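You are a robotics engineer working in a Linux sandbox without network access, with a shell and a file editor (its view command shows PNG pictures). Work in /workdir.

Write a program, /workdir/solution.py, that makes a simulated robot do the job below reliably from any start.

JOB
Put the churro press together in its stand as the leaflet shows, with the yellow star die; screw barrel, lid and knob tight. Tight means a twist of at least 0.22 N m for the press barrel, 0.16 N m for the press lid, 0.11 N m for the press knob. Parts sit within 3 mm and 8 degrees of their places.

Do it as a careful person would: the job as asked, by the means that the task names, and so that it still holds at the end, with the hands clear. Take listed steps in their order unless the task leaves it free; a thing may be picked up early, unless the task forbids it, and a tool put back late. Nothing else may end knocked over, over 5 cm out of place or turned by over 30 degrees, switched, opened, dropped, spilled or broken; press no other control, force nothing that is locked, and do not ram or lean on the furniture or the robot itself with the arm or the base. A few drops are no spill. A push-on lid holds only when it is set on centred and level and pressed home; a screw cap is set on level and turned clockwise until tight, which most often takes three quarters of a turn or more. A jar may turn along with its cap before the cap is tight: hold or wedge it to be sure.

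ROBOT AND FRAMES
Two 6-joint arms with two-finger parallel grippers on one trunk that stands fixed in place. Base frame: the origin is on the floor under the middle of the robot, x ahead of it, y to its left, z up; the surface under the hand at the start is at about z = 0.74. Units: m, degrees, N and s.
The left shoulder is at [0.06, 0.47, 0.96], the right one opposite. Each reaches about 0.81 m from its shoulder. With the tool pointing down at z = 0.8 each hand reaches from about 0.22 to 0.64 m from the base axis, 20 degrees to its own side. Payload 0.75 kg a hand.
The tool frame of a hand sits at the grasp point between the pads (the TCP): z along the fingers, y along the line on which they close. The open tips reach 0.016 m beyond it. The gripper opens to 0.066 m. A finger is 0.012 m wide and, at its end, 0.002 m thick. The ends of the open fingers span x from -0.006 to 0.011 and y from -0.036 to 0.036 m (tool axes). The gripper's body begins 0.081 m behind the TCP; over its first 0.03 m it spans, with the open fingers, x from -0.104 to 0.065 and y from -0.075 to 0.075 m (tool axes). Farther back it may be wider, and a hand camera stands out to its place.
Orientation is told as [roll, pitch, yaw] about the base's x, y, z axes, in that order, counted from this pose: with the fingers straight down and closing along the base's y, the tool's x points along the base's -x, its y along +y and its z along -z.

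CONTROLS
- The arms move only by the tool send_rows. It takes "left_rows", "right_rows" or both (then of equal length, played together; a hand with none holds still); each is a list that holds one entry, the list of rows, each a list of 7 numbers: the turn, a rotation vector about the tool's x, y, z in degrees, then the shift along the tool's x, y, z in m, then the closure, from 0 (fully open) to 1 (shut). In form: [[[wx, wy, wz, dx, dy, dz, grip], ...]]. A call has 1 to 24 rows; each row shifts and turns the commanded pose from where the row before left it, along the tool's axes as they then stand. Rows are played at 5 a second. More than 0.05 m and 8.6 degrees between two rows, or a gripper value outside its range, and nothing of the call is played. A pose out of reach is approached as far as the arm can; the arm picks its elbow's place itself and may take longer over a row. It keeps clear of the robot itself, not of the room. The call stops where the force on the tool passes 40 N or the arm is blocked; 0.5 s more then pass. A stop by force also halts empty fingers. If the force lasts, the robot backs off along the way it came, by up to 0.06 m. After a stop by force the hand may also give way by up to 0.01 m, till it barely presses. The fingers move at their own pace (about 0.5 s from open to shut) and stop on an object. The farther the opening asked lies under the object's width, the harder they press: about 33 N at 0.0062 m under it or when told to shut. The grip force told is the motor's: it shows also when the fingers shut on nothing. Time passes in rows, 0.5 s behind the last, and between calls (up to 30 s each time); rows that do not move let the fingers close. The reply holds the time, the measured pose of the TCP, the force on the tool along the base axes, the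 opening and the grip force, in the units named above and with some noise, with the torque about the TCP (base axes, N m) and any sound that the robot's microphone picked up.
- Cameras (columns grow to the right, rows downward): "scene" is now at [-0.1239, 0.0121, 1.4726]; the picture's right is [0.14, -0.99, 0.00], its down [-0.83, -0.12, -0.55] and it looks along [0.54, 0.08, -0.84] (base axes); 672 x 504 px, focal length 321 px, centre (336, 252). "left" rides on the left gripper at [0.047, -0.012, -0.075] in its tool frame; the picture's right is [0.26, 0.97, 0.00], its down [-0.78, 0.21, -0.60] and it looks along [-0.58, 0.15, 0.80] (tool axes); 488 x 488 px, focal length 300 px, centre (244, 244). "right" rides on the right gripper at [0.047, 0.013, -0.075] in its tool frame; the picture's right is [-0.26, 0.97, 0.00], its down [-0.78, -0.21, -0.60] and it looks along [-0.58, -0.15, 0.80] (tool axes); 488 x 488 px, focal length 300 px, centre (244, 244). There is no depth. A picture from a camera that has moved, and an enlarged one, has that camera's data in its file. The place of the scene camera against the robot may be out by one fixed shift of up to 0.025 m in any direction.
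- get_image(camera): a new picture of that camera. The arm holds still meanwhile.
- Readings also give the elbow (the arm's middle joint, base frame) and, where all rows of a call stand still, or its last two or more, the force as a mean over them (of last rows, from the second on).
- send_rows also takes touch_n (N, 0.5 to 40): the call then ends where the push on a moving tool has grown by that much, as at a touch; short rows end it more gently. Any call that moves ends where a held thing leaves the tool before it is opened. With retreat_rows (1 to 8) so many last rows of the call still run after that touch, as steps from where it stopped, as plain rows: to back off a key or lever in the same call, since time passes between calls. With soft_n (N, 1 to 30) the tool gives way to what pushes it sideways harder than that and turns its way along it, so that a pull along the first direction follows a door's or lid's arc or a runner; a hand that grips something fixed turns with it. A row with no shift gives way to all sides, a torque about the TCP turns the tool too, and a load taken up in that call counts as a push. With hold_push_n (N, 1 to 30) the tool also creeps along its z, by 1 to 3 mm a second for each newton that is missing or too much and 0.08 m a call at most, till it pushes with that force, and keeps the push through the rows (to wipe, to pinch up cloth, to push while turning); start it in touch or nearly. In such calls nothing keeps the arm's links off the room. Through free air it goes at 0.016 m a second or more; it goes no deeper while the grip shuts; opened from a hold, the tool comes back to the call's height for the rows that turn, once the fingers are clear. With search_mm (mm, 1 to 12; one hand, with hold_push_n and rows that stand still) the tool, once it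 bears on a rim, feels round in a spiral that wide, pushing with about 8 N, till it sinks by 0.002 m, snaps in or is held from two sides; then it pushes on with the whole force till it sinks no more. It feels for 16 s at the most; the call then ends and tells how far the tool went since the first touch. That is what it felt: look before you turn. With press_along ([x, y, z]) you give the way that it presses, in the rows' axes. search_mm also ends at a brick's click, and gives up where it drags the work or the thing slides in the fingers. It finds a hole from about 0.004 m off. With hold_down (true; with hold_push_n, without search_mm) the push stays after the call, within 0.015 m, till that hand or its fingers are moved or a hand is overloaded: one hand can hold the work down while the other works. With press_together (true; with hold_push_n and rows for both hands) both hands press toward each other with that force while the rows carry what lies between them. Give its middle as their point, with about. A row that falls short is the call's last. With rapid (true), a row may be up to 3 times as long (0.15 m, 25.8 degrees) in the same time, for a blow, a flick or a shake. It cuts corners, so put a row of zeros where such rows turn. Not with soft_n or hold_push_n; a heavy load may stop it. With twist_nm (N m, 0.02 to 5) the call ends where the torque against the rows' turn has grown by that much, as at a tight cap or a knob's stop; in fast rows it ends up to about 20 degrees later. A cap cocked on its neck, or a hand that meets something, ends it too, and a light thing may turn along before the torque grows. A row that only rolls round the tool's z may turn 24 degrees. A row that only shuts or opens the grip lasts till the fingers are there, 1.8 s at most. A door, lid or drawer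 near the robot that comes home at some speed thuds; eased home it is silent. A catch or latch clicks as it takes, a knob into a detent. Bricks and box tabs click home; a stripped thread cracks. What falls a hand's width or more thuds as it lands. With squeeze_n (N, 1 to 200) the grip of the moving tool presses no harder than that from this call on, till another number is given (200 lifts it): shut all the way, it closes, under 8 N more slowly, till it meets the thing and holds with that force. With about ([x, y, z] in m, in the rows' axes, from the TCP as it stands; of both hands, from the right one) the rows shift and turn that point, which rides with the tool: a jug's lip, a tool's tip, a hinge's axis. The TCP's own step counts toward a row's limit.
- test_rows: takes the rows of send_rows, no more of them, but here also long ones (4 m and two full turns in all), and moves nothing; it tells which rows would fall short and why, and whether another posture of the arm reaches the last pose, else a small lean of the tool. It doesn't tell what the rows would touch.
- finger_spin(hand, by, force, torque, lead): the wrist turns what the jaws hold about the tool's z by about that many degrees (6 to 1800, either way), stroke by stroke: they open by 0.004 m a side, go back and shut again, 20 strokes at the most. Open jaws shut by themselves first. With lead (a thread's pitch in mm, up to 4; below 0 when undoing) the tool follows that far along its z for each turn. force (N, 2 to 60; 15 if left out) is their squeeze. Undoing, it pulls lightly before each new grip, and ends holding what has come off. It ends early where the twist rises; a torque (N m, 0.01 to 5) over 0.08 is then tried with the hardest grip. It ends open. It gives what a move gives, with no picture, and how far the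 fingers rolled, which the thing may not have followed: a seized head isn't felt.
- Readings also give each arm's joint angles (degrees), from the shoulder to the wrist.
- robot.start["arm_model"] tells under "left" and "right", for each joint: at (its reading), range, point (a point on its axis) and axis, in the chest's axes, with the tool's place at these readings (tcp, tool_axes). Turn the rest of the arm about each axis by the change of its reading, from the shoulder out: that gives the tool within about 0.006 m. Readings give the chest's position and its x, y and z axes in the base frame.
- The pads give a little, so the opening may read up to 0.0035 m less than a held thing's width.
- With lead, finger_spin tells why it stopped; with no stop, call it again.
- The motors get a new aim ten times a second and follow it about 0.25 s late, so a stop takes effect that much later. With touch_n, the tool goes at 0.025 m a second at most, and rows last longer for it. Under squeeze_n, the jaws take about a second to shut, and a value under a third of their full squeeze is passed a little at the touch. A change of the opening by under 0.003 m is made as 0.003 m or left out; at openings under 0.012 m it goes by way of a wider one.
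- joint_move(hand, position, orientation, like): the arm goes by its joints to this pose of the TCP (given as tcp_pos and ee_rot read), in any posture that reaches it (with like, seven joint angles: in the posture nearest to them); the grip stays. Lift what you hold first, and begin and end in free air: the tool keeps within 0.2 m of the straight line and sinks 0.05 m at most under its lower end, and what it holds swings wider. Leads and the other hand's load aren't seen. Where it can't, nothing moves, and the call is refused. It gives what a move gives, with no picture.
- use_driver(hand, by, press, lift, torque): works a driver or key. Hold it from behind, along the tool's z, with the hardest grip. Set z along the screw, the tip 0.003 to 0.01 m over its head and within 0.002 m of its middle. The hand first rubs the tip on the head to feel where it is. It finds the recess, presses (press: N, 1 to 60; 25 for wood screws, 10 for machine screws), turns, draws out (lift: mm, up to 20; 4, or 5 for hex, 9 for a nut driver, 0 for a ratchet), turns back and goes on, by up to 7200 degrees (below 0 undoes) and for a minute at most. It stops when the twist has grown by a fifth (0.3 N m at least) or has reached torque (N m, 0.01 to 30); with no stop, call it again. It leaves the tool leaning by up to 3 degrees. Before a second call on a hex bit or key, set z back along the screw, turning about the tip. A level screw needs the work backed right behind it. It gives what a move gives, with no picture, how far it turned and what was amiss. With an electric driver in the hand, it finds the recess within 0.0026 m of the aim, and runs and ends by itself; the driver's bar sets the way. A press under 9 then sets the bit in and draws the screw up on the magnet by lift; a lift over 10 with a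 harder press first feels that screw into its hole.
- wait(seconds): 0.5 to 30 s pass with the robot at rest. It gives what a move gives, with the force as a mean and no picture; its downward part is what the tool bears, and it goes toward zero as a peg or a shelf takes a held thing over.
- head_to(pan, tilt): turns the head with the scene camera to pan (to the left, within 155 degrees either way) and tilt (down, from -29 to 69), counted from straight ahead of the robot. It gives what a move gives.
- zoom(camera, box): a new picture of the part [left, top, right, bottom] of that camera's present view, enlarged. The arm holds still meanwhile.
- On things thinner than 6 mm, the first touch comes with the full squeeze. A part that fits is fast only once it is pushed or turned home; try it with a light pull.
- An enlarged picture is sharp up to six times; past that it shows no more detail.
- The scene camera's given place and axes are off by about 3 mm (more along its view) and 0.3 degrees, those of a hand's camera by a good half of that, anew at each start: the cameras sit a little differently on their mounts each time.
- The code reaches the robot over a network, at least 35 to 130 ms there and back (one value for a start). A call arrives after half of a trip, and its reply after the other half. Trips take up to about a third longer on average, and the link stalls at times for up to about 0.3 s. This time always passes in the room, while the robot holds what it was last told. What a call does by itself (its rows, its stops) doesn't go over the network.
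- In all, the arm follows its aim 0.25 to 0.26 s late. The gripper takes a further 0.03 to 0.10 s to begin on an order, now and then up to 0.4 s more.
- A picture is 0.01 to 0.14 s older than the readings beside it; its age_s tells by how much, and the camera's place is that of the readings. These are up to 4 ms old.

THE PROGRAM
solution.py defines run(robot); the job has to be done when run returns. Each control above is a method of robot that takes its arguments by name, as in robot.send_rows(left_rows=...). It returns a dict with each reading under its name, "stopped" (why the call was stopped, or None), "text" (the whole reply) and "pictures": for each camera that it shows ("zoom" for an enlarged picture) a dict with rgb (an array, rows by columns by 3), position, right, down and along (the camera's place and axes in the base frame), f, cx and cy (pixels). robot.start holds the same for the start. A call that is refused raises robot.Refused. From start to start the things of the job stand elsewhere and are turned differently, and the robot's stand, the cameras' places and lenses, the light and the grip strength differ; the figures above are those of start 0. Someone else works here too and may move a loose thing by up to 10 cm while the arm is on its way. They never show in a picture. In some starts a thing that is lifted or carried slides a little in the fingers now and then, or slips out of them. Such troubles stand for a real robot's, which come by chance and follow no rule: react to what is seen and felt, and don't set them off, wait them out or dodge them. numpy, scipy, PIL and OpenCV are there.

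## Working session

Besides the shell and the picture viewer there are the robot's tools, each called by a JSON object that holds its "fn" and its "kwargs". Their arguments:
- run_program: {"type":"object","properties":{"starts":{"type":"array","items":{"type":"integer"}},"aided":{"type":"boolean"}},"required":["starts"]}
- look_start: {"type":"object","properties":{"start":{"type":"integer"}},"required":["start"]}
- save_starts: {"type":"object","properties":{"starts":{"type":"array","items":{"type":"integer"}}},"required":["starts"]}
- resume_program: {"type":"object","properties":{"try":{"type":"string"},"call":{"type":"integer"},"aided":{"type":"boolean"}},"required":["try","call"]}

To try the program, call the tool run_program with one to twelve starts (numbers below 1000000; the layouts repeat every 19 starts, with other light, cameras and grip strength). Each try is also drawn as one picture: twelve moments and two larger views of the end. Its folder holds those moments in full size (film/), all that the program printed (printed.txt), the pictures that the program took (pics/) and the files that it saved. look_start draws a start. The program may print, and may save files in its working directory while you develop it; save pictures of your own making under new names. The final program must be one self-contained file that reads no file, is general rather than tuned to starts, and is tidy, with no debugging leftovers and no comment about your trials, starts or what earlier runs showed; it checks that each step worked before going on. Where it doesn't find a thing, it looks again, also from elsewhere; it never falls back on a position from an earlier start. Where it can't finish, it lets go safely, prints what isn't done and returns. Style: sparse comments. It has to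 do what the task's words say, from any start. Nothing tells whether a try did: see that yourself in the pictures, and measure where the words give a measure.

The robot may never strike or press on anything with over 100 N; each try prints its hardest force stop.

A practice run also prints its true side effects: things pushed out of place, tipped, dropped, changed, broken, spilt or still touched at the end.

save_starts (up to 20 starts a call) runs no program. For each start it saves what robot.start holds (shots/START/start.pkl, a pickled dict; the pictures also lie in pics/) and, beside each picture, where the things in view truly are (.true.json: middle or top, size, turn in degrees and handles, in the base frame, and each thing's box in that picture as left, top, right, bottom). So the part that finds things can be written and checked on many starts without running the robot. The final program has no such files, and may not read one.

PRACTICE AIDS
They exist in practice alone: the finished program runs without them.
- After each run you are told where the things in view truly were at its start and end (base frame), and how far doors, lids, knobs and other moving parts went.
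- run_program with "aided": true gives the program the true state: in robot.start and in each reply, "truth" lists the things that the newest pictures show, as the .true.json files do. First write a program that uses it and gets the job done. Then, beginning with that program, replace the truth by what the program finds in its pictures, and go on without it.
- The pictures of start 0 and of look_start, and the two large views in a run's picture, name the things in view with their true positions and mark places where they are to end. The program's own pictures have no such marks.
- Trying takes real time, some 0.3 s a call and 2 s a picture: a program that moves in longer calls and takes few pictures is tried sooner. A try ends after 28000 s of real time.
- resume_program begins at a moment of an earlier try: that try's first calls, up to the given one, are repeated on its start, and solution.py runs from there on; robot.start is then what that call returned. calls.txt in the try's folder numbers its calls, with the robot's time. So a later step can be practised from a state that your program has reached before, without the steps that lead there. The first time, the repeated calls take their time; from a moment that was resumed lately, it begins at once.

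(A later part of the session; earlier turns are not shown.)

```bash
cd /workdir && grep "screw lid\|REGRIP lid\|CLOSED lid\|SUNK lid\|SITS lid\|TIGHT" runs/022_start16/log.txt | sed 's/  */ /g; s/screw lid//; s/twist//; s/lean/L/; s/yaw/Y/' | awk '$3>900 && $3<1100 || $3>1250 && $3<1420 || $3 !~ /^[0-9]/' | cut -c1-130 | awk 'NR%2==0 || $3 !~ /^[0-9]/' | head -70
```

```text
 424 656 TIGHT barrel idle 0.04
 571 853 CLOSED lid 54.8 32.9 [ 0.63 0.23 0.85 -0.14 -0.21 -0.12]
 598 901 CLOSED lid 54.8 32.8 [-1.58 0.50 0.05 0.10 -0.08 0.29]
 622 936 CLOSED lid 55.0 33.5 [ 1.04 0.16 0.69 -0.00 -0.33 -0.24]
 641 962 SUNK lid left 25.5 (-0.8 0.2 213.2 L 0.3 Y -165)
 656 979 SUNK lid left 25.5 (-0.1 0.6 213.4 L 0.3 Y -165)
 673 1002 SUNK lid left 25.5 (-1.2 0.5 213.0 L 0.7 Y -165)
 692 1030 SUNK lid left 25.5 (-0.6 0.1 213.3 L 0.1 Y -165)
 707 1047 SUNK lid left 25.5 (-1.7 1.5 213.2 L 0.3 Y -165)
 741 1089 SUNK lid left -0.2 (-3.5 -1.4 185.3 L 0.7 Y -165)
 751 1109 REGRIP lid (-0.1 0.4 177.9 L 0.0 Y -104) TRUE@751 [0.284, 0.081, 0.928] y-131 t0
 756 1118 CLOSED lid 54.6 32.6 [ 0.15 -0.26 0.53 0.08 -0.03 0.01]
 765 1136 REGRIP lid (0.3 -0.5 177.8 L 0.2 Y -58) TRUE@765 [0.285, 0.081, 0.928] y-83 t0
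 771 1148 CLOSED lid 54.9 33.3 [ 0.14 -0.83 0.23 0.01 0.10 0.57]
 780 1166 REGRIP lid (-0.1 -1.1 177.9 L 0.2 Y -12) TRUE@780 [0.286, 0.081, 0.928] y-29 t0
 785 1175 CLOSED lid 54.7 33.1 [-0.41 -0.06 -0.47 0.16 -0.14 0.20]
 786 1178  1010  -0.17 lag 1.97 (-0.0 -1.4 177.4 L 0.3 Y -91) [-1.2, 2.1, 7.1]
 788 1180  1035  -0.06 lag 1.24 (-0.4 -1.0 177.2 L 0.4 Y -117) [1.0, -2.1, 8.5]
 790 1181  1045  -0.10 lag 1.39 (-0.3 -0.8 177.1 L 0.4 Y -127) [0.6, -2.8, 10.5]
 792 1183  1055  -0.10 lag 1.40 (-0.3 -1.5 177.1 L 0.5 Y -137) [4.5, -9.8, 11.4]
 794 1184  1065  -0.09 lag 1.39 (-0.2 -1.2 177.1 L 0.5 Y -147) [1.3, -2.6, 9.6]
 796 1186  1075  -0.10 lag 1.33 (-1.0 -1.8 177.1 L 0.6 Y -157) [4.1, -7.8, 10.4]
 798 1188  1085  -0.16 lag 1.70 (-1.0 -1.4 177.1 L 0.6 Y -167) [-3.2, 1.1, 5.2]
 800 1189  1095  -0.17 lag 1.57 (-1.3 -0.7 177.2 L 0.6 Y -177) [-5.1, 6.0, 3.0]
 839 1224 REGRIP lid (-0.5 -0.6 177.6 L 0.1 Y 32) TRUE@839 [0.286, 0.081, 0.928] y15 t0
 844 1233 CLOSED lid 53.4 32.9 [-0.11 0.22 -0.10 -0.04 -0.05 -0.12]
 846 1235  1256  -0.05 lag 1.38 (-0.6 -1.1 177.6 L 0.1 Y 23) [1.9, -2.1, 7.2]
 848 1236  1266  -0.14 lag 1.52 (-1.4 -0.5 177.8 L 0.2 Y 13) [2.6, -6.0, 7.6]
 850 1238  1276  -0.08 lag 1.44 (-1.0 -0.3 177.9 L 0.1 Y 2) [2.4, -7.0, 8.3]
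 852 1239  1286  -0.10 lag 1.35 (-1.2 -0.2 177.9 L 0.2 Y -8) [3.6, -6.3, 8.2]
 854 1241  1296  -0.20 lag 1.83 (-1.4 0.2 177.8 L 0.3 Y -17) [0.9, -7.7, 9.3]
 856 1242  1302  -0.10 lag 1.41 (-1.2 0.1 177.7 L 0.3 Y -24) [1.7, -5.8, 9.4]
 858 1244  1312  -0.09 lag 1.39 (-1.1 0.2 177.6 L 0.2 Y -34) [2.9, -7.2, 12.5]
 860 1245  1322  -0.02 lag 1.07 (-0.7 -0.8 177.6 L 0.1 Y -44) [0.9, -3.9, 7.0]
 862 1247  1332  -0.17 lag 1.98 (-1.1 0.1 178.0 L 0.1 Y -54) [-0.2, -2.1, 10.8]
 864 1248  1342  -0.18 lag 1.90 (-0.6 -0.3 177.6 L 0.1 Y -64) [-1.0, 0.8, 7.7]
 880 1268 REGRIP lid (-0.7 0.9 184.5 L 0.2 Y -65) TRUE@880 [0.284, 0.08, 0.936] y-75 t0
 886 1281 CLOSED lid 54.9 33.1 [-0.44 -0.24 0.67 -0.30 -0.15 -0.07]
 888 1282  1352  -0.07 lag 0.69 (-0.4 0.1 184.5 L 0.1 Y -74) [1.8, -3.4, 6.5]
 890 1284  1362  -0.07 lag 0.41 (-0.3 0.0 184.4 L 0.2 Y -84) [-0.6, 0.4, 4.5]
 892 1285  1372  -0.11 lag 0.65 (-0.5 0.2 184.2 L 0.1 Y -94) [0.4, -2.7, 4.1]
 894 1287  1382  -0.01 lag 0.72 (-0.5 0.3 184.2 L 0.1 Y -104) [2.4, -3.7, 7.2]
 896 1288  1392  -0.05 lag 0.35 (-0.4 0.2 184.1 L 0.2 Y -114) [-1.9, 2.0, 1.2]
 898 1290  1402  -0.07 lag 0.38 (-0.4 0.0 184.1 L 0.1 Y -124) [-0.2, -0.9, 2.5]
 900 1292  1412  -0.04 lag 0.37 (-0.5 -0.2 184.1 L 0.2 Y -134) [3.6, -7.1, 6.0]
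 956 1339 REGRIP lid (-0.7 0.5 182.9 L 0.1 Y -28) TRUE@956 [0.284, 0.08, 0.934] y-38 t0
 961 1348 CLOSED lid 54.6 32.5 [-0.04 0.35 -0.06 0.02 0.13 0.35]
1039 1418 REGRIP lid (-1.0 0.3 180.6 L 0.1 Y 17) TRUE@1039 [0.284, 0.08, 0.932] y7 t0
1044 1428 CLOSED lid 54.8 33.1 [-0.19 0.60 -1.09 -0.21 0.05 0.22]
1045 1429  1266  -0.08 lag 0.70 (-1.1 0.1 180.6 L 0.0 Y 13) [1.8, -3.8, 7.2]
1047 1431  1276  -0.09 lag 0.52 (-1.1 -0.1 180.5 L 0.1 Y 3) [0.4, -2.5, 6.8]
1049 1433  1286  -0.07 lag 0.54 (-1.2 -0.1 180.4 L 0.1 Y -7) [-2.0, 2.0, 4.8]
1051 1434  1296  -0.08 lag 0.68 (-1.4 -0.2 180.4 L 0.1 Y -17) [1.1, -2.7, 5.1]
1053 1436  1306  -0.03 lag 0.80 (-1.5 -0.1 180.3 L 0.2 Y -27) [3.8, -5.4, 8.4]
1055 1437  1316  -0.03 lag 0.75 (-1.6 -0.1 180.3 L 0.2 Y -37) [2.7, -4.5, 6.3]
1057 1439  1326  -0.06 lag 0.54 (-1.6 0.1 179.9 L 0.2 Y -47) [2.3, -1.9, 6.8]
1059 1440  1336  -0.06 lag 0.86 (-1.6 0.1 179.8 L 0.3 Y -57) [4.1, -4.9, 8.8]
1061 1442  1346  -0.08 lag 0.42 (-1.6 0.1 179.8 L 0.2 Y -67) [1.4, -4.2, 6.7]
1063 1443  1356  -0.10 lag 0.60 (-1.7 0.1 179.7 L 0.2 Y -77) [-0.4, 0.1, 3.6]
1065 1445  1366  -0.11 lag 0.59 (-1.8 0.2 179.7 L 0.3 Y -87) [-0.6, -0.1, 4.0]
1067 1446  1376  -0.05 lag 0.69 (-1.7 0.3 179.6 L 0.3 Y -97) [-1.0, -0.4, 5.0]
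1069 1448  1386  -0.10 lag 0.78 (-1.9 0.2 179.5 L 0.3 Y -107) [-0.2, 0.1, 4.3]
1071 1450  1396  -0.07 lag 0.45 (-1.8 0.5 179.4 L 0.3 Y -117) [-0.6, -1.0, 4.3]
1073 1451  1406  -0.09 lag 0.48 (-1.8 0.6 179.4 L 0.3 Y -127) [2.2, -3.4, 6.2]
1075 1452  1416  -0.11 lag 0.44 (-1.8 0.4 179.5 L 0.2 Y -137) [1.5, -1.6, 5.7]
1112 1485 REGRIP lid (-0.8 0.5 178.6 L 0.1 Y 63) TRUE@1112 [0.284, 0.08, 0.93] y53 t0
1117 1494 CLOSED lid 54.7 33.3 [ 0.04 -0.59 -0.52 0.13 -0.13 0.37]
1164 1533 TIGHT lid idle 0.06
1167 1534 SITS lid (-1.0 0.4 177.7 L 0.1 Y -75) TRUE@1167 [0.284, 0.08, 0.929] y-84 t0
1424 1943 TIGHT knob idle 0.04
```

```bash
cd /workdir && f(){ grep "screw lid\|REGRIP lid\|CLOSED lid\|SUNK lid\|SITS lid\|TIGHT" runs/$1/log.txt | sed 's/  */ /g; s/screw lid//; s/twist//; s/lean/L/; s/yaw/Y/'; }; f 022_start12 | awk '$3 !~ /^[0-9]/' | head -16 | cut -c1-130;  f 022_start12 | awk '$3>1000 && $3<1700 {printf "%s:%s ",$3,$4}'; echo; echo;  f 022_start5 | awk '$3 ~ /^[0-9]/ {printf "%s:%s ",$3,$4}'; f 022_start5 | awk '$3 !~ /^[0-9]/' | cut -c1-130
```

```text
 459 687 TIGHT barrel idle 0.07
 702 1020 CLOSED lid 54.7 22.7 [-1.03 -0.04 2.04 0.15 0.03 0.05]
 723 1047 SUNK lid left 25.5 (-0.9 -0.8 209.8 L 0.8 Y -30)
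 751 1079 SUNK lid left 0.7 (-2.2 -2.5 186.2 L 0.8 Y -30)
 762 1100 REGRIP lid (0.5 0.2 177.9 L 0.2 Y 6) TRUE@762 [0.322, -0.047, 0.928] y-154 t0
 767 1109 CLOSED lid 54.1 23.0 [-0.28 0.59 -1.23 0.27 -0.16 -0.08]
 776 1128 REGRIP lid (0.6 -0.2 177.5 L 0.2 Y 50) TRUE@776 [0.322, -0.047, 0.928] y-115 t0
 781 1137 CLOSED lid 55.1 23.0 [ 0.18 -0.05 0.85 -0.02 0.14 0.27]
 790 1155 REGRIP lid (0.5 0.5 177.5 L 0.3 Y 95) TRUE@790 [0.323, -0.047, 0.928] y-61 t0
 795 1165 CLOSED lid 55.1 22.9 [ 0.03 0.75 0.55 -0.05 0.18 0.24]
 850 1214 REGRIP lid (0.2 0.8 177.3 L 0.3 Y 140) TRUE@850 [0.323, -0.048, 0.928] y-17 t0
 855 1223 CLOSED lid 54.7 22.8 [ 0.17 -0.49 -1.53 0.01 0.08 0.10]
 924 1282 REGRIP lid (0.9 0.8 177.2 L 0.3 Y -175) TRUE@924 [0.322, -0.048, 0.928] y27 t0
 930 1294 CLOSED lid 54.7 22.3 [-0.47 -0.79 0.46 -0.11 0.10 -0.07]
1008 1366 REGRIP lid (0.3 0.1 178.0 L 0.2 Y -130) TRUE@1008 [0.323, -0.048, 0.928] y69 t0
1013 1377 CLOSED lid 54.7 22.4 [ 0.57 0.28 1.22 0.18 -0.20 0.29]
1030:-0.13 1035:-0.06 1040:-0.10 1045:-0.09 1050:-0.10 1055:-0.05 1060:-0.01 1065:-0.01 1070:-0.05 1075:-0.07 1080:-0.07 1085:-0.15 1090:-0.08 1095:-0.12 1100:-0.05 1105:-0.03 1110:-0.04 1115:-0.04 1120:-0.14 1125:-0.10 1130:-0.06 1135:-0.07 1140:-0.05 1145:-0.06 1150:-0.14 1155:-0.05 1160:-0.05 1165:-0.07 1170:-0.11 1175:-0.09 1180:-0.18 1185:-0.12 1190:-0.05 1195:-0.06 1200:-0.13 1205:-0.06 1210:-0.21 1215:-0.11 1220:-0.09 1225:-0.17 1230:-0.13 1235:0.00 1240:-0.08 1245:-0.08 1250:-0.16 1255:-0.09 1260:-0.14 1265:-0.06 1270:-0.09 1273:-0.07 1278:-0.08 1283:-0.03 1288:-0.05 1293:-0.04 1298:-0.04 1303:-0.02 1308:-0.14 1313:-0.06 1318:-0.06 1323:-0.14 1328:-0.09 1333:-0.17 1338:-0.18 1343:-0.22 1348:-0.19 1353:-0.15 1358:-0.10 1363:-0.21 1368:-0.25 1370:-0.21 1375:-0.17 1380:-0.19 1385:-0.20 1390:-0.16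 1395:-0.11 1400:-0.11 1405:-0.17 1410:-0.16 1415:-0.10 1420:-0.12 1425:-0.12 1430:-0.10 1435:-0.10 1440:-0.09 1445:-0.12 1450:-0.17 1455:-0.08 1460:-0.08 1465:-0.11 1470:-0.06 1475:-0.09 1480:-0.05 1485:-0.11 1490:-0.07 1495:-0.09 1500:-0.10 1505:-0.16 1510:-0.18 1515:-0.05 1520:-0.01 1525:-0.04 1530:-0.10 1535:-0.03 1540:0.01 1545:-0.07 1550:-0.13 1555:-0.14 1560:-0.09 1565:-0.14 1570:-0.10 1575:-0.20 1580:-0.13 1585:0.00 1589:0.03 1594:-0.02 1599:-0.02 1604:-0.05 1609:-0.06 1614:-0.05 1619:-0.15 1624:-0.10 1629:-0.06 1634:-0.10 1639:-0.10 1644:-0.16 1649:-0.12 1654:-0.06 1659:-0.12 1664:-0.12 1669:-0.11 1674:-0.06 1679:-0.05 1684:-0.05 1689:-0.06 1694:-0.06 1699:-0.06 1189:-0.10 1194:-0.06 1199:-0.12 1204:-0.08 1209:-0.09 1214:-0.13 1219:-0.13 1224:-0.03 1229:-0.07 1234:-0.16 1239:-0.11 1244:-0.15 1249:-0.14 1254:-0.12 1259:-0.22 1260:-0.13 1265:-0.12 1270:-0.10 1275:-0.12 1280:-0.16 1285:-0.09 1290:-0.15 1295:-0.13 1300:-0.15 1305:-0.05 1310:-0.13 1315:-0.15 1320:-0.08 1325:-0.09 1330:-0.10 1335:-0.18 1340:-0.11 1345:-0.11 1350:-0.11 1355:-0.24 1357:-0.09 1362:-0.26 1363:-0.11 1368:-0.20 1370:-0.09 1375:-0.16 1380:-0.27 1381:-0.08 1386:-0.20 1388:-0.10 1393:-0.10 1398:-0.15 1403:-0.10 1408:-0.15 1413:-0.27 1414:-0.15 1419:-0.21 1421:-0.13 1426:-0.12 1431:-0.08 1436:-0.13 1441:-0.25 1442:-0.07 1447:-0.13 1452:-0.09 1457:-0.02 1462:-0.10 1467:-0.14 1472:-0.16 1477:-0.08 1482:-0.12 1487:-0.14 1492:-0.12 1497:-0.13 1499:-0.09 1504:-0.05 1509:-0.11 1514:-0.13 1519:-0.13 1524:-0.08 1529:-0.01 1534:-0.11 1539:-0.05 1544:-0.04 1549:-0.16 1554:-0.05 1559:-0.12 1564:-0.16 1569:-0.09 1574:-0.09 1579:-0.14 1584:-0.07 1589:-0.12 1594:-0.24 1596:-0.21 1597:-0.22 1599:-0.17 1604:-0.07 1609:-0.10 1614:-0.08 1619:-0.09 1624:-0.06 1629:-0.07 1634:-0.04 1639:-0.11 1644:-0.10 1649:-0.13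 1654:-0.13 1659:-0.17 1664:-0.02 1669:-0.06 1674:-0.04 1679:-0.05 1684:-0.14 1689:-0.05 1694:-0.04 1699:-0.13 1099:-0.13 1104:-0.11 1109:-0.08 1114:-0.11 1119:-0.11 1124:-0.08 1129:-0.10 1134:-0.12 1139:-0.05 1144:-0.14 1149:-0.13 1154:-0.17 1159:-0.14 1164:-0.20 1165:-0.05 1170:-0.19 1175:-0.08 1180:-0.08 1185:-0.11 1190:-0.17 1195:-0.08 1200:-0.08 1205:-0.14 1210:-0.08 1215:-0.06 1220:-0.07 1225:-0.10 1230:-0.10 1235:-0.10 1240:-0.11 1245:-0.01 1250:-0.13 1255:-0.08 1260:-0.14 1265:-0.02 1270:-0.04 1275:-0.14 1280:-0.06 1285:-0.12 1290:-0.17 1295:-0.07 1300:-0.13 1305:-0.09 1310:-0.17 1315:-0.08 1320:-0.00 1325:-0.20 1327:-0.15 1332:-0.16 1337:-0.10 1342:-0.03 1347:-0.22 1348:-0.19 1350:-0.11 1355:-0.15 1360:-0.17 1365:-0.07 1370:-0.08 1375:-0.09 1380:-0.07 1385:-0.12 1390:-0.11 1395:-0.12 1400:-0.11 1405:-0.17 1410:0.00 1415:-0.12 1420:-0.11 1425:-0.10 1430:-0.09 1435:-0.12 1440:-0.10 1445:-0.08 1450:-0.08 1455:-0.07 1460:-0.03 1465:-0.03 1470:-0.10 1475:-0.12 1480:-0.09 1485:-0.07 1490:-0.12 1495:-0.13 1500:-0.11 1505:-0.04 1510:-0.01 1515:-0.03 1520:-0.15 1525:-0.11 1530:-0.04 1535:-0.05 1540:-0.07 1545:-0.11 1550:-0.08 1555:-0.07 1560:-0.17 1565:-0.13 1570:-0.15 1575:-0.07 1580:-0.04 1585:-0.07 1590:-0.06 1595:-0.17 1600:-0.05 1605:-0.01 1610:0.00 1615:-0.03 1620:-0.07 1625:-0.14 1630:-0.04 1635:-0.11 1640:-0.05 1645:-0.03 1650:-0.07 1655:-0.00 1660:-0.14 1665:-0.17 1670:-0.04 1675:-0.08 1680:-0.07 1685:-0.04 1690:-0.02 1695:-0.02 1326:-0.09 1331:-0.04 1336:-0.09 1341:-0.03 1346:-0.03 1351:-0.05 1356:-0.06 1361:-0.06 1366:-0.04 1371:-0.07 1376:-0.03 1381:-0.02 1386:-0.10 1391:-0.12 1396:-0.14 1401:-0.00 1406:-0.15 1411:-0.13 1416:-0.14 1421:-0.09 1426:-0.10 1431:-0.11 1436:-0.02 1441:-0.16 1446:-0.17 1451:-0.16 1456:-0.15 1461:-0.14 1466:-0.09 1471:-0.16 1476:-0.12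 1481:-0.12 1486:-0.10 1491:-0.15 1496:-0.14 1501:-0.17 1506:-0.13 1511:-0.01 1516:-0.09 1521:-0.04 1526:-0.03 1531:-0.07 1536:-0.06 1541:-0.05 1546:-0.12 1551:-0.08 1556:-0.26 1557:-0.07 1562:-0.15 1567:-0.14 1572:-0.15 1577:-0.05 1582:-0.04 1587:-0.18 1592:-0.14 1597:-0.07 1602:-0.12 1607:-0.19 1612:-0.16 1617:-0.08 1622:-0.07 1627:-0.07 1632:-0.17 1636:-0.12 1641:-0.13 1646:-0.09 1651:-0.05 1656:-0.12 1661:-0.09 1666:-0.10 1671:-0.09 1676:-0.12 1681:-0.14 1686:-0.12 1691:-0.16 1696:-0.14 1237:-0.05 1242:-0.05 1247:-0.02 1252:-0.05 1257:-0.08 1262:-0.05 1267:-0.03 1272:-0.08 1277:-0.03 1282:-0.00 1287:-0.09 1292:-0.03 1297:-0.02 1302:-0.07 1307:-0.11 1312:-0.15 1317:-0.18 1322:-0.02 1327:-0.05 1332:-0.06 1337:-0.11 1342:-0.11 1347:-0.17 1352:-0.08 1357:-0.05 1362:-0.19 1363:-0.11 1368:-0.08 1373:-0.14 1378:-0.01 1383:-0.05 1388:-0.06 1393:-0.21 1395:-0.21 1396:-0.21 1398:-0.16 1403:-0.09 1408:-0.11 1413:-0.17 1418:-0.06 1423:-0.19 1424:-0.12 1429:-0.09 1434:-0.17 1439:-0.08 1444:-0.30 1446:-0.23 1447:-0.26 1449:-0.18 1454:-0.16 1459:-0.08 1464:-0.05 1469:-0.19 1470:-0.15 1475:-0.06 1480:-0.17 1485:-0.19 1490:-0.21 1492:-0.14 1497:-0.01 1502:-0.13 1507:-0.12 1512:-0.06 1517:-0.22 1518:-0.12 1523:-0.20 1525:-0.14 1530:-0.23 1531:-0.10 1536:-0.10 1541:-0.17 1546:-0.06 1551:-0.08 1556:-0.16 1561:-0.05 1566:-0.08 1571:-0.13 1576:-0.11 1581:-0.11 1586:-0.05 1591:-0.06 1596:-0.13 1601:-0.06 1606:-0.10 1611:-0.11 1616:-0.06 1621:-0.10 1626:-0.10 1631:-0.11 1636:-0.12 1641:-0.11 1646:-0.08 1651:-0.12 1656:-0.12 1661:-0.07 1666:-0.14 1671:-0.13 1676:-0.16 1681:-0.07 1686:-0.14 1691:-0.12 1696:-0.13 1146:-0.09 1151:-0.15 1156:-0.10 1161:-0.10 1166:-0.09 1171:-0.11 1176:-0.18 1181:-0.08 1186:-0.05 1191:-0.19 1196:-0.05 1201:-0.03 1206:-0.19 1208:-0.23 1209:-0.18 1214:-0.09 1219:-0.15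 1224:-0.14 1229:-0.16 1234:-0.06 1239:-0.19 1244:-0.14 1249:-0.19 1254:-0.10 1259:-0.24 1261:-0.10 1266:-0.16 1271:-0.12 1276:-0.02 1281:-0.11 1286:-0.15 1291:-0.16 1296:-0.17 1301:-0.15 1306:-0.18 1311:-0.16 1316:-0.05 1321:-0.14 1326:-0.13 1331:-0.18 1336:-0.19 1337:-0.06 1342:-0.08 1347:-0.12 1352:-0.18 1357:-0.17 1362:-0.19 1364:-0.08 1369:-0.05 1374:-0.08 1379:-0.08 1384:-0.06 1389:-0.07 1394:-0.05 1399:-0.13 1404:-0.07 1409:-0.01 1414:-0.09 1419:-0.13 1424:-0.14 1429:-0.10 1434:-0.10 1439:-0.04 1444:-0.13 1449:-0.06 1454:-0.02 1458:-0.04 1463:-0.09 1468:-0.05 1473:-0.08 1478:-0.08 1483:-0.06 1488:-0.13 1493:-0.13 1498:-0.10 1503:-0.09 1508:-0.05 1513:-0.13 1518:-0.16 1523:-0.06 1528:-0.13 1533:-0.10 1538:-0.09 1543:-0.13 1548:-0.10 1553:-0.07 1558:-0.16 1563:-0.10 1568:-0.10 1573:-0.15 1578:-0.12 1583:-0.05 1588:-0.08 1593:-0.16 1598:-0.13 1603:-0.09 1608:-0.11 1613:-0.11 1618:-0.14 1623:-0.10 1628:-0.15 1633:-0.13 1638:-0.16 1643:-0.07 1648:-0.08 1653:-0.07 1658:-0.16 1663:-0.19 1664:-0.14 1669:-0.16 1674:-0.12 1679:-0.06 1684:-0.14 1689:-0.24 1691:-0.10 1696:-0.19 1697:-0.00 

80:-0.06 160:-0.03 240:-0.07 306:-0.05 386:-0.11 466:-0.08 546:-0.04 621:-0.12 701:-0.05 781:-0.09 861:-0.04 937:-0.07 1017:-0.04 1030:-0.05 1035:-0.13 1040:-0.11 1045:-0.08 1050:-0.06 1055:-0.09 1060:-0.10 1065:-0.13 1070:-0.18 1075:-0.27 1077:-0.29 1078:-0.34 1080:-0.30 1081:-0.39 1082:-0.33 1083:-0.31 1085:-0.42 1085:-0.37 1087:-0.31 1088:-0.35 1090:-0.34 1091:-0.38 1093:-0.58 1093:-0.58 1094:-0.60  340 490 TIGHT barrel idle 0.07
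 487 702 CLOSED lid 54.5 32.4 [-0.84 0.27 1.14 0.28 0.07 -0.20]
 520 748 CLOSED lid 53.6 32.9 [-0.30 -0.48 -0.07 -0.10 -0.24 -0.07]
 549 781 SUNK lid left -0.3 (-2.5 -1.5 185.2 L 0.5 Y 30)
 558 799 REGRIP lid (-0.3 -0.3 183.0 L 0.2 Y 84) TRUE@558 [0.374, 0.21, 0.934] y-124 t0
 563 808 CLOSED lid 54.7 32.9 [-0.14 0.37 1.66 -0.06 -0.02 0.21]
 572 826 REGRIP lid (-0.3 0.1 181.0 L 0.1 Y 130) TRUE@572 [0.374, 0.21, 0.932] y-79 t0
 577 836 CLOSED lid 53.4 33.0 [-0.31 0.42 1.06 -0.16 -0.19 -0.29]
 586 853 REGRIP lid (-0.1 0.0 178.6 L 0.1 Y 174) TRUE@586 [0.373, 0.21, 0.93] y-34 t0
 591 863 CLOSED lid 54.7 33.2 [ 0.38 0.34 1.14 -0.13 -0.06 0.01]
 620 889 TIGHT lid idle 0.08
 623 890 SITS lid (-0.1 0.1 177.8 L 0.0 Y 21) TRUE@623 [0.373, 0.21, 0.929] y173 t0
 926 1361 TIGHT knob idle 0.05
```

```bash
cd /workdir && wc -l src/*.py && cat src/a_geom.py src/b_kin.py src/c_shapes.py
```

```text
  125 src/a_geom.py
   78 src/b_kin.py
  170 src/c_shapes.py
  133 src/d_vision.py
  147 src/dd_find.py
  185 src/e_world.py
  252 src/f_arm.py
  153 src/g_eyes.py
  177 src/i_plan.py
  328 src/j_job.py
 1748 total
"""Assembles the churro press with two arms, guided by edge models of its parts."""
import math
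from collections import namedtuple
from functools import cached_property

import cv2
import numpy as np
from scipy import ndimage
from scipy.linalg import block_diag
from scipy.spatial import ConvexHull
from scipy.spatial.distance import cdist
from scipy.spatial.transform import Rotation

MM = 1e-3
DEG = np.pi / 180
TABLE = 0.74
UP = np.array([0.0, 0.0, 1.0])
DOWN = np.diag([-1.0, 1.0, -1.0])
SIDE = {'left': 1, 'right': -1}
OTHER = {'left': 'right', 'right': 'left'}


class Trouble(Exception):
    """A step did not work out."""


# ---------------------------------------------------------------- geometry

def rot(v):
    return cv2.Rodrigues(np.asarray(v, float))[0]


def rotvec(R):
    return Rotation.from_matrix(R).as_rotvec()


def rx(a):
    return rot([a, 0, 0])


def ry(a):
    return rot([0, a, 0])


def rz(a):
    return rot([0, 0, a])


def pose(R=np.eye(3), p=(0, 0, 0)):
    T = np.eye(4)
    T[:3, :3], T[:3, 3] = R, p
    return T


def inv(T):
    return pose(T[:3, :3].T, -T[:3, :3].T @ T[:3, 3])


def apply(T, P):
    return np.asarray(P) @ T[:3, :3].T + T[:3, 3]


def shifted(T, d):
    return pose(T[:3, :3], T[:3, 3] + d)


def nudged(T, d):
    """T moved in its own axes by d = (shift, rotation vector)."""
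    return T @ pose(rot(d[3:]), d[:3])


def offset(A, B):
    """The d with nudged(A, d) == B."""
    D = inv(A) @ B
    return np.concatenate([D[:3, 3], rotvec(D[:3, :3])])


def norm(v):
    return np.linalg.norm(v, axis=-1)


def unit(v):
    v = np.asarray(v, float)
    return v / np.maximum(norm(v), 1e-12)[..., None]


def wrap(a, period=2 * np.pi):
    return (a + period / 2) % period - period / 2


def heading(v):
    return np.arctan2(v[1], v[0])


def swing(a, b):
    """The least rotation that takes direction a to b."""
    c = np.cross(a, b)
    axis = unit(c) if norm(c) > 1e-9 else unit(np.cross(a, [0.6, 0.8, 0.0]))
    return rot(axis * np.arctan2(norm(c), np.dot(a, b)))


def lean(T):
    return np.arccos(np.clip(T[2, 2], -1, 1))


def levelled(T):
    return pose(swing(T[:3, 2], UP) @ T[:3, :3], T[:3, 3])


def blend(A, B, t):
    R = A[:3, :3] @ rot(t * rotvec(A[:3, :3].T @ B[:3, :3]))
    return pose(R, A[:3, 3] + t * (B[:3, 3] - A[:3, 3]))


def skew(v):
    return np.cross(np.eye(3), np.asarray(v)[..., None, :])


def adjoint(T):
    """Carries a small motion from the axes of T to those of its parent."""
    A = np.kron(np.eye(2), T[:3, :3])
    A[:3, 3:] = skew(T[:3, 3]) @ T[:3, :3]
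    return A


# -------------------------------------------------------------- kinematics

SHOULDER = {hand: pose(p=[0.06, 0.47 * s, 0.96]) for hand, s in SIDE.items()}
LINKS = np.array([[0, 0, 0], [0, 0, 0], [0.05955, 0, 0.3], [0.2, 0, 0], [0.1, 0, 0], [0.1047, 0, 0]])
AXES = np.eye(3)[[2, 1, 1, 0, 1, 0]]
TURNS = skew(AXES)
FLANGE = pose(ry(np.pi / 2), [0.095, 0, 0])
LOWEST = np.radians([-150, -60, 30, -160, 12, -166])
HIGHEST = np.radians([150, 66, 168, 160, 118, 166])
OPENING = 0.066
FINGERTIP = 0.016
FINGER = MM * np.array([[x, y, z] for z, xs, thick in ((16, (-6, 7), 2), (-45, (-22, 22), 23), (-82, (-22, 22), 26))
                        for x in xs for y in (0, thick)])
MOUNT = {hand: pose(Rotation.from_matrix([[0.2535 * s, -0.777, -0.5765],
                                          [0.967, 0.204 * s, 0.151 * s],
                                          [0.0, -0.596, 0.803]]).as_matrix(), [0.0476, -0.0125 * s, -0.0758])
         for hand, s in SIDE.items()}


def frames(q):
    """The six joints' frames and the tool's, seen from the shoulder."""
    q = (np.asarray(q) - [0, 0, np.pi / 2, 0, 0, 0])[..., None, None]
    A = np.zeros(q.shape[:-2] + (4, 4))
    A[..., :3, :3] = np.eye(3) + np.sin(q) * TURNS + (1 - np.cos(q)) * (TURNS @ TURNS)
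    A[..., :3, 3], A[..., 3, 3] = LINKS, 1
    F = [A[..., 0, :, :]]
    for i in range(1, 6):
        F.append(F[-1] @ A[..., i, :, :])
    return np.stack(F + [F[-1] @ FLANGE], -3)


def joints(T):
    """The joint angles that give tool poses T, seen from the shoulder."""
    upper, bend, fore = norm(LINKS[2]), np.arctan2(LINKS[2, 0], LINKS[2, 2]), 0.3
    x, y, z = np.moveaxis(T[..., :3, 3] - (LINKS[5, 0] + FLANGE[0, 3]) * T[..., :3, 2], -1, 0)
    span = np.sqrt(x * x + y * y + z * z)
    rise = np.arccos(np.clip((upper ** 2 + span ** 2 - fore ** 2) / (2 * upper * span), -1, 1))
    elbow = np.arccos(np.clip((span ** 2 - upper ** 2 - fore ** 2) / (2 * upper * fore), -1, 1))
    q = np.stack([np.arctan2(y, x), np.arctan2(np.hypot(x, y), z) - rise - bend, elbow + bend] + 3 * [0 * x], -1)
    M = np.swapaxes(frames(q)[..., 2, :3, :3], -1, -2) @ T[..., :3, :3] @ FLANGE[:3, :3].T
    q[..., 3] = np.arctan2(M[..., 1, 0], -M[..., 2, 0])
    q[..., 4] = np.arccos(np.clip(M[..., 0, 0], -1, 1))
    q[..., 5] = np.arctan2(M[..., 0, 1], M[..., 0, 2])
    return q


def leeway(q):
    """How far the joints are from their limits; below 0 where a pose is out of reach."""
    return np.minimum(q - LOWEST, HIGHEST - q).min(-1)


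def jacobian(F, point):
    axes = np.einsum('ijk,ik->ij', F[:6, :3, :3], AXES)
    return np.c_[np.cross(axes, point - F[:6, :3, 3]), axes].T


def hand_balls(opening):
    """Balls (x, y, z, radius) that cover the gripper, in the tool's frame."""
    tip, root = FINGER[:4], FINGER[4:8]
    corners = np.array([tip + t * (root - tip) for t in (0, 0.07, 0.15, 0.25, 0.37, 0.5, 0.65, 0.82, 1, 1.2)])
    finger = np.concatenate([corners, (corners[:, :2] + corners[:, 2:]) / 2], 1).reshape(-1, 3)
    finger = np.c_[finger + [0, opening / 2, 0], np.zeros(len(finger))]
    rail = [[x, y, -0.1, 0.022] for x in (-0.014, 0.014) for y in np.linspace(-0.058, 0.058, 6)]
    housing = [[x, y, -0.103, 0.026] for x in (-0.082, -0.055, -0.03, 0.043) for y in (-0.025, 0, 0.025)]
    rest = [[0.05, 0, -0.085, 0.028], [-0.07, 0, -0.135, 0.04], [0, 0, -0.14, 0.05], [0, 0, -0.19, 0.045]]
    return np.vstack([finger, finger * [1, -1, 1, 1], rail, housing, rest])


def arm_balls(F, balls):
    """The hand's balls and those of the links, for arms with frames F."""
    T = F[..., -1, :, :]
    hand = balls[:, :3] @ np.swapaxes(T[..., :3, :3], -1, -2) + T[..., None, :3, 3]
    shoulder, elbow, wrist = (F[..., i, None, :3, 3] for i in (1, 2, 4))
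    t = np.linspace(0, 1, 8)[:, None]
    centres = np.concatenate([hand, elbow + t * (wrist - elbow), elbow + t[1:4] * (shoulder - elbow)], -2)
    return centres, np.r_[balls[:, 3], np.full(11, 0.042)]


# ------------------------------------------------------------------ shapes

def polygon(sides, flats):
    a = (np.arange(sides) + 0.5) * 2 * np.pi / sides
    return np.stack([np.cos(a), np.sin(a)], 1) * flats / 2 / np.cos(np.pi / sides)


def rectangle(x, y):
    return np.array([[x, y], [-x, y], [-x, -y], [x, -y]]) / 2


def faces(section):
    out = unit((np.roll(section, -1, 0) - section)[:, ::-1] * [1, -1])
    return out, (out * section).sum(1)


def outside(section, P):
    """How far points lie outside a section (a radius or a convex polygon)."""
    if np.ndim(section) == 0:
        return np.hypot(P[:, 0], P[:, 1]) - section
    out, reach = faces(section)
    return (P[:, :2] @ out.T - reach).max(1)


def crossing(section, o, d, grow):
    """Where rays o + t d enter and leave an endless prism."""
    if np.ndim(section) == 0:
        a = np.maximum((d * d).sum(1), 1e-12)
        b = (o * d).sum(1) / a
        root = np.sqrt(np.maximum(b * b - ((o * o).sum(1) - (section + grow) ** 2) / a, 0))
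        return -b - root, -b + root
    out, reach = faces(section)
    rate = d @ out.T + 1e-12
    t = (reach + grow - o @ out.T) / rate
    return np.where(rate < 0, t, -9).max(1), np.where(rate > 0, t, 9).min(1)


class Shape:
    """A stack of hollow prisms along z, with the edges that show in pictures. Given in mm."""

    def __init__(self):
        self.solids = []
        self.edges = np.zeros((0, 13))

    def solid(self, section, z0, z1, hole=None):
        self.solids.append((section * MM, z0 * MM, z1 * MM, None if hole is None else hole * MM))
        self.height = max(solid[2] for solid in self.solids)
        self.radius = max(np.max(norm(np.atleast_1d(solid[0]))) for solid in self.solids)
        self.middle, self.size = UP * self.height / 2, np.hypot(self.radius, self.height / 2)
        return self

    def edge(self, P, along, radius=0, first=0, second=0):
        """Points of an edge, rounded by radius between the normals of its two faces."""
        columns = [P * MM, along + 0 * P, first + 0 * P, second + 0 * P, np.full((len(P), 1), radius * MM)]
        self.edges = np.vstack([self.edges, np.hstack(columns)])
        return self

    def rim(self, section, z, n, radius=0):
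        if np.ndim(section) == 0:
            a = np.linspace(0, 2 * np.pi, n, endpoint=False)
            out = np.stack([np.cos(a), np.sin(a), 0 * a], 1)
            return self.edge(out * (section - radius) + UP * (z - radius), np.cross(UP, out), radius, out, UP)
        corners = np.c_[section, np.full(len(section), z)]
        t = np.linspace(0.07, 0.93, n)[:, None]
        for A, B in zip(corners, np.roll(corners, -1, 0)):
            out = unit(np.cross(B - A, UP))
            self.edge(A + t * (B - A) - radius * (out + UP), unit(B - A), radius, out, UP)
        return self

    def wall(self, section, z0, z1, n):
        Z = np.linspace(z0, z1, n + 2)[1:-1, None] * UP
        if np.ndim(section) == 0:
            return self.edge(Z, UP, section).edge(Z, -UP, section)
        for corner in section:
            self.edge(Z + [*corner, 0], UP)
        return self

    def distance(self, P):
        least = np.full(len(P), 9.0)
        for section, z0, z1, hole in self.solids:
            side = outside(section, P) if hole is None else np.maximum(outside(section, P), -outside(hole, P))
            end = np.maximum(z0 - P[:, 2], P[:, 2] - z1)
            least = np.minimum(least, np.where((side > 0) & (end > 0), np.hypot(side, end), np.maximum(side, end)))
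        return least

    def hides(self, P, eye, grow=-0.15 * MM):
        d = eye - P
        hidden = np.zeros(len(P), bool)
        for section, z0, z1, hole in self.solids:
            a, b = crossing(section, P[:, :2], d[:, :2], grow)
            t = (np.array([[z0 - grow], [z1 + grow]]) - P[:, 2]) / (d[:, 2] + 1e-12)
            a, b = np.maximum(np.maximum(a, t.min(0)), 0), np.minimum(np.minimum(b, t.max(0)), 1)
            hit = b > a
            if hole is not None:
                c, e = crossing(hole, P[:, :2], d[:, :2], -grow)
                hit &= (c > a) | (e < b)
            hidden |= hit
        return hidden

    def outline(self, eye):
        """The edge points that show from eye, and their directions."""
        P, along, first, second, radius = np.split(self.edges, [3, 6, 9, 12], 1)
        view = eye - P
        view = view - along * (view * along).sum(1)[:, None]
        n = unit(np.cross(along, view))
        n *= np.where((n * (first + second)).sum(1) < 0, -1, 1)[:, None]
        s = np.minimum(radius / np.maximum(norm(view), 1e-9)[:, None], 1)
        n = n * np.sqrt(1 - s * s) + unit(view) * s
        P = P + radius * n
        ok = (radius[:, 0] == 0) | (((n * first).sum(1) >= 0) & ((n * second).sum(1) >= 0))
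        ok &= ~self.hides(P, eye)
        return P[ok], along[ok]

    def skin(self):
        """Points all over the outside."""
        rings = []
        for section, z0, z1, _ in self.solids:
            if np.ndim(section) == 0:
                round_it = unit(polygon(16, 1)) * section
            else:
                round_it = np.vstack([section + t * (np.roll(section, 1, 0) - section) for t in np.arange(6) / 6])
            for z in np.linspace(z0, z1, 2 + int((z1 - z0) / 0.025)):
                rings.append(np.c_[round_it, np.full(len(round_it), z)])
        return np.vstack(rings)


def model_parts():
    nut, socket, plank = polygon(6, 51), polygon(6, 52.15), rectangle(119.7, 21.8)
    return {
        'stand': Shape().solid(rectangle(137.2, 137.2), 0, 26.6).solid(40, 27, 39.75, 15.7)
        .solid(40, 38.75, 50.6, socket).rim(rectangle(140, 140), 28, 20, 4).rim(40, 50.6, 64).rim(40, 28, 64)
        .wall(40, 28, 50.6, 8).rim(socket, 50.6, 12).rim(socket, 39.75, 12).rim(15.7, 39.75, 40).rim(15.7, 28, 40),
        'ring': Shape().solid(nut, 0, 2.9, 13.9).solid(nut, 0, 23.8, 21.06).rim(nut, 23.8, 12).rim(nut, 0, 12)
        .wall(nut, 0, 23.8, 8).rim(21.06, 23.8, 64).rim(13.9, 2.9, 40).rim(13.9, 0, 40).rim(21.06, 2.9, 40),
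        'die': Shape().solid(20.4, 9.7, 17.8).solid(11, 0, 17.8).rim(20.4, 17.8, 64).rim(20.4, 9.7, 64)
        .wall(20.4, 9.7, 17.8, 3).rim(11, 0, 32).wall(11, 0, 9.7, 4),
        'seal': Shape().solid(20.35, 0, 3.7, 17.43).rim(20.35, 3.7, 64).rim(20.35, 0, 64).rim(17.43, 3.7, 64)
        .rim(17.43, 0, 64),
        'barrel': Shape().solid(20.5, 0, 12).solid(21.47, 10, 105).solid(21.47, 10, 129.7, 19)
        .solid(23.55, 116, 128, 19).rim(19, 129.7, 64).rim(22.6, 129.7, 64).wall(23.55, 116, 128, 5)
        .wall(21.47, 12, 116, 30).rim(20.5, 0, 64).rim(17.6, 0, 64).rim(21.5, 115.5, 64),
        'piston': Shape().solid(16.9, 0, 16.3).solid(5.3, 0, 170.5).solid(2.92, 0, 194.7).rim(16.9, 16.3, 64)
        .rim(16.9, 0, 64).wall(16.9, 0, 16.3, 8).wall(5.3, 16.3, 170.5, 60).rim(5.3, 170.5, 24)
        .wall(2.92, 170.5, 194.7, 22).rim(2.92, 195.6, 32, 0.9).rim(5.3, 16.3, 24),
        'lid': Shape().solid(27.9, 0, 13.5, 6.42).solid(11.9, 12.5, 21.5, 6.42).rim(27.9, 13.5, 64).rim(27.9, 0, 64)
        .wall(27.9, 0, 13.5, 4).rim(11.9, 21.5, 40).rim(11.9, 13.5, 40).rim(6.42, 21.5, 32),
        'bar': Shape().solid(plank, 0, 15.5, 3.55).rim(plank, 15.5, 20).rim(plank, 0, 20).wall(plank, 0, 15.5, 4)
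        .rim(3.55, 15.5, 24),
        'knob': Shape().solid(14.1, 14.1, 23.4).solid(14.85, 14.1, 22).solid(9.4, 0, 16).rim(14.85, 24.2, 64, 2.2)
        .rim(14.85, 14.1, 64).wall(14.85, 14.1, 22, 4).rim(9.4, 0, 40).wall(9.4, 0, 14.1, 5),
    }


def model_others(die):
    tray = Shape().solid(rectangle(256, 196), 0, 4).solid(rectangle(257, 197), 0, 11, rectangle(250, 190))
    tray.rim(rectangle(259, 199), 12, 30, 2.5).rim(rectangle(249, 189), 11, 14).rim(rectangle(257, 197), 0, 20)
    holders = {name: Shape().solid(r, 0, z, hole).rim(r, z, 48).rim(hole, z, 48).rim(r, 0, 48).rim(hole, 0, 48)
               for name, r, hole, z in (('piston holder', 22.8, 18.8, 12), ('die holder', 15.2, 12.2, 12))}
    return {'tray': tray, 'second tray': tray, 'green die': die, 'white die': die, **holders}


SHAPES = model_parts()
SHAPES.update(model_others(SHAPES['die']))
SYMMETRY = {'stand': 180, 'ring': 60, 'bar': 180, 'tray': 180, 'second tray': 180}
TALL = ('barrel', 'piston')
TRAYS = ('tray', 'second tray')
HEAVY = ('stand', *TRAYS)
ROUGH = ('piston holder', 'die holder', *TRAYS)
```

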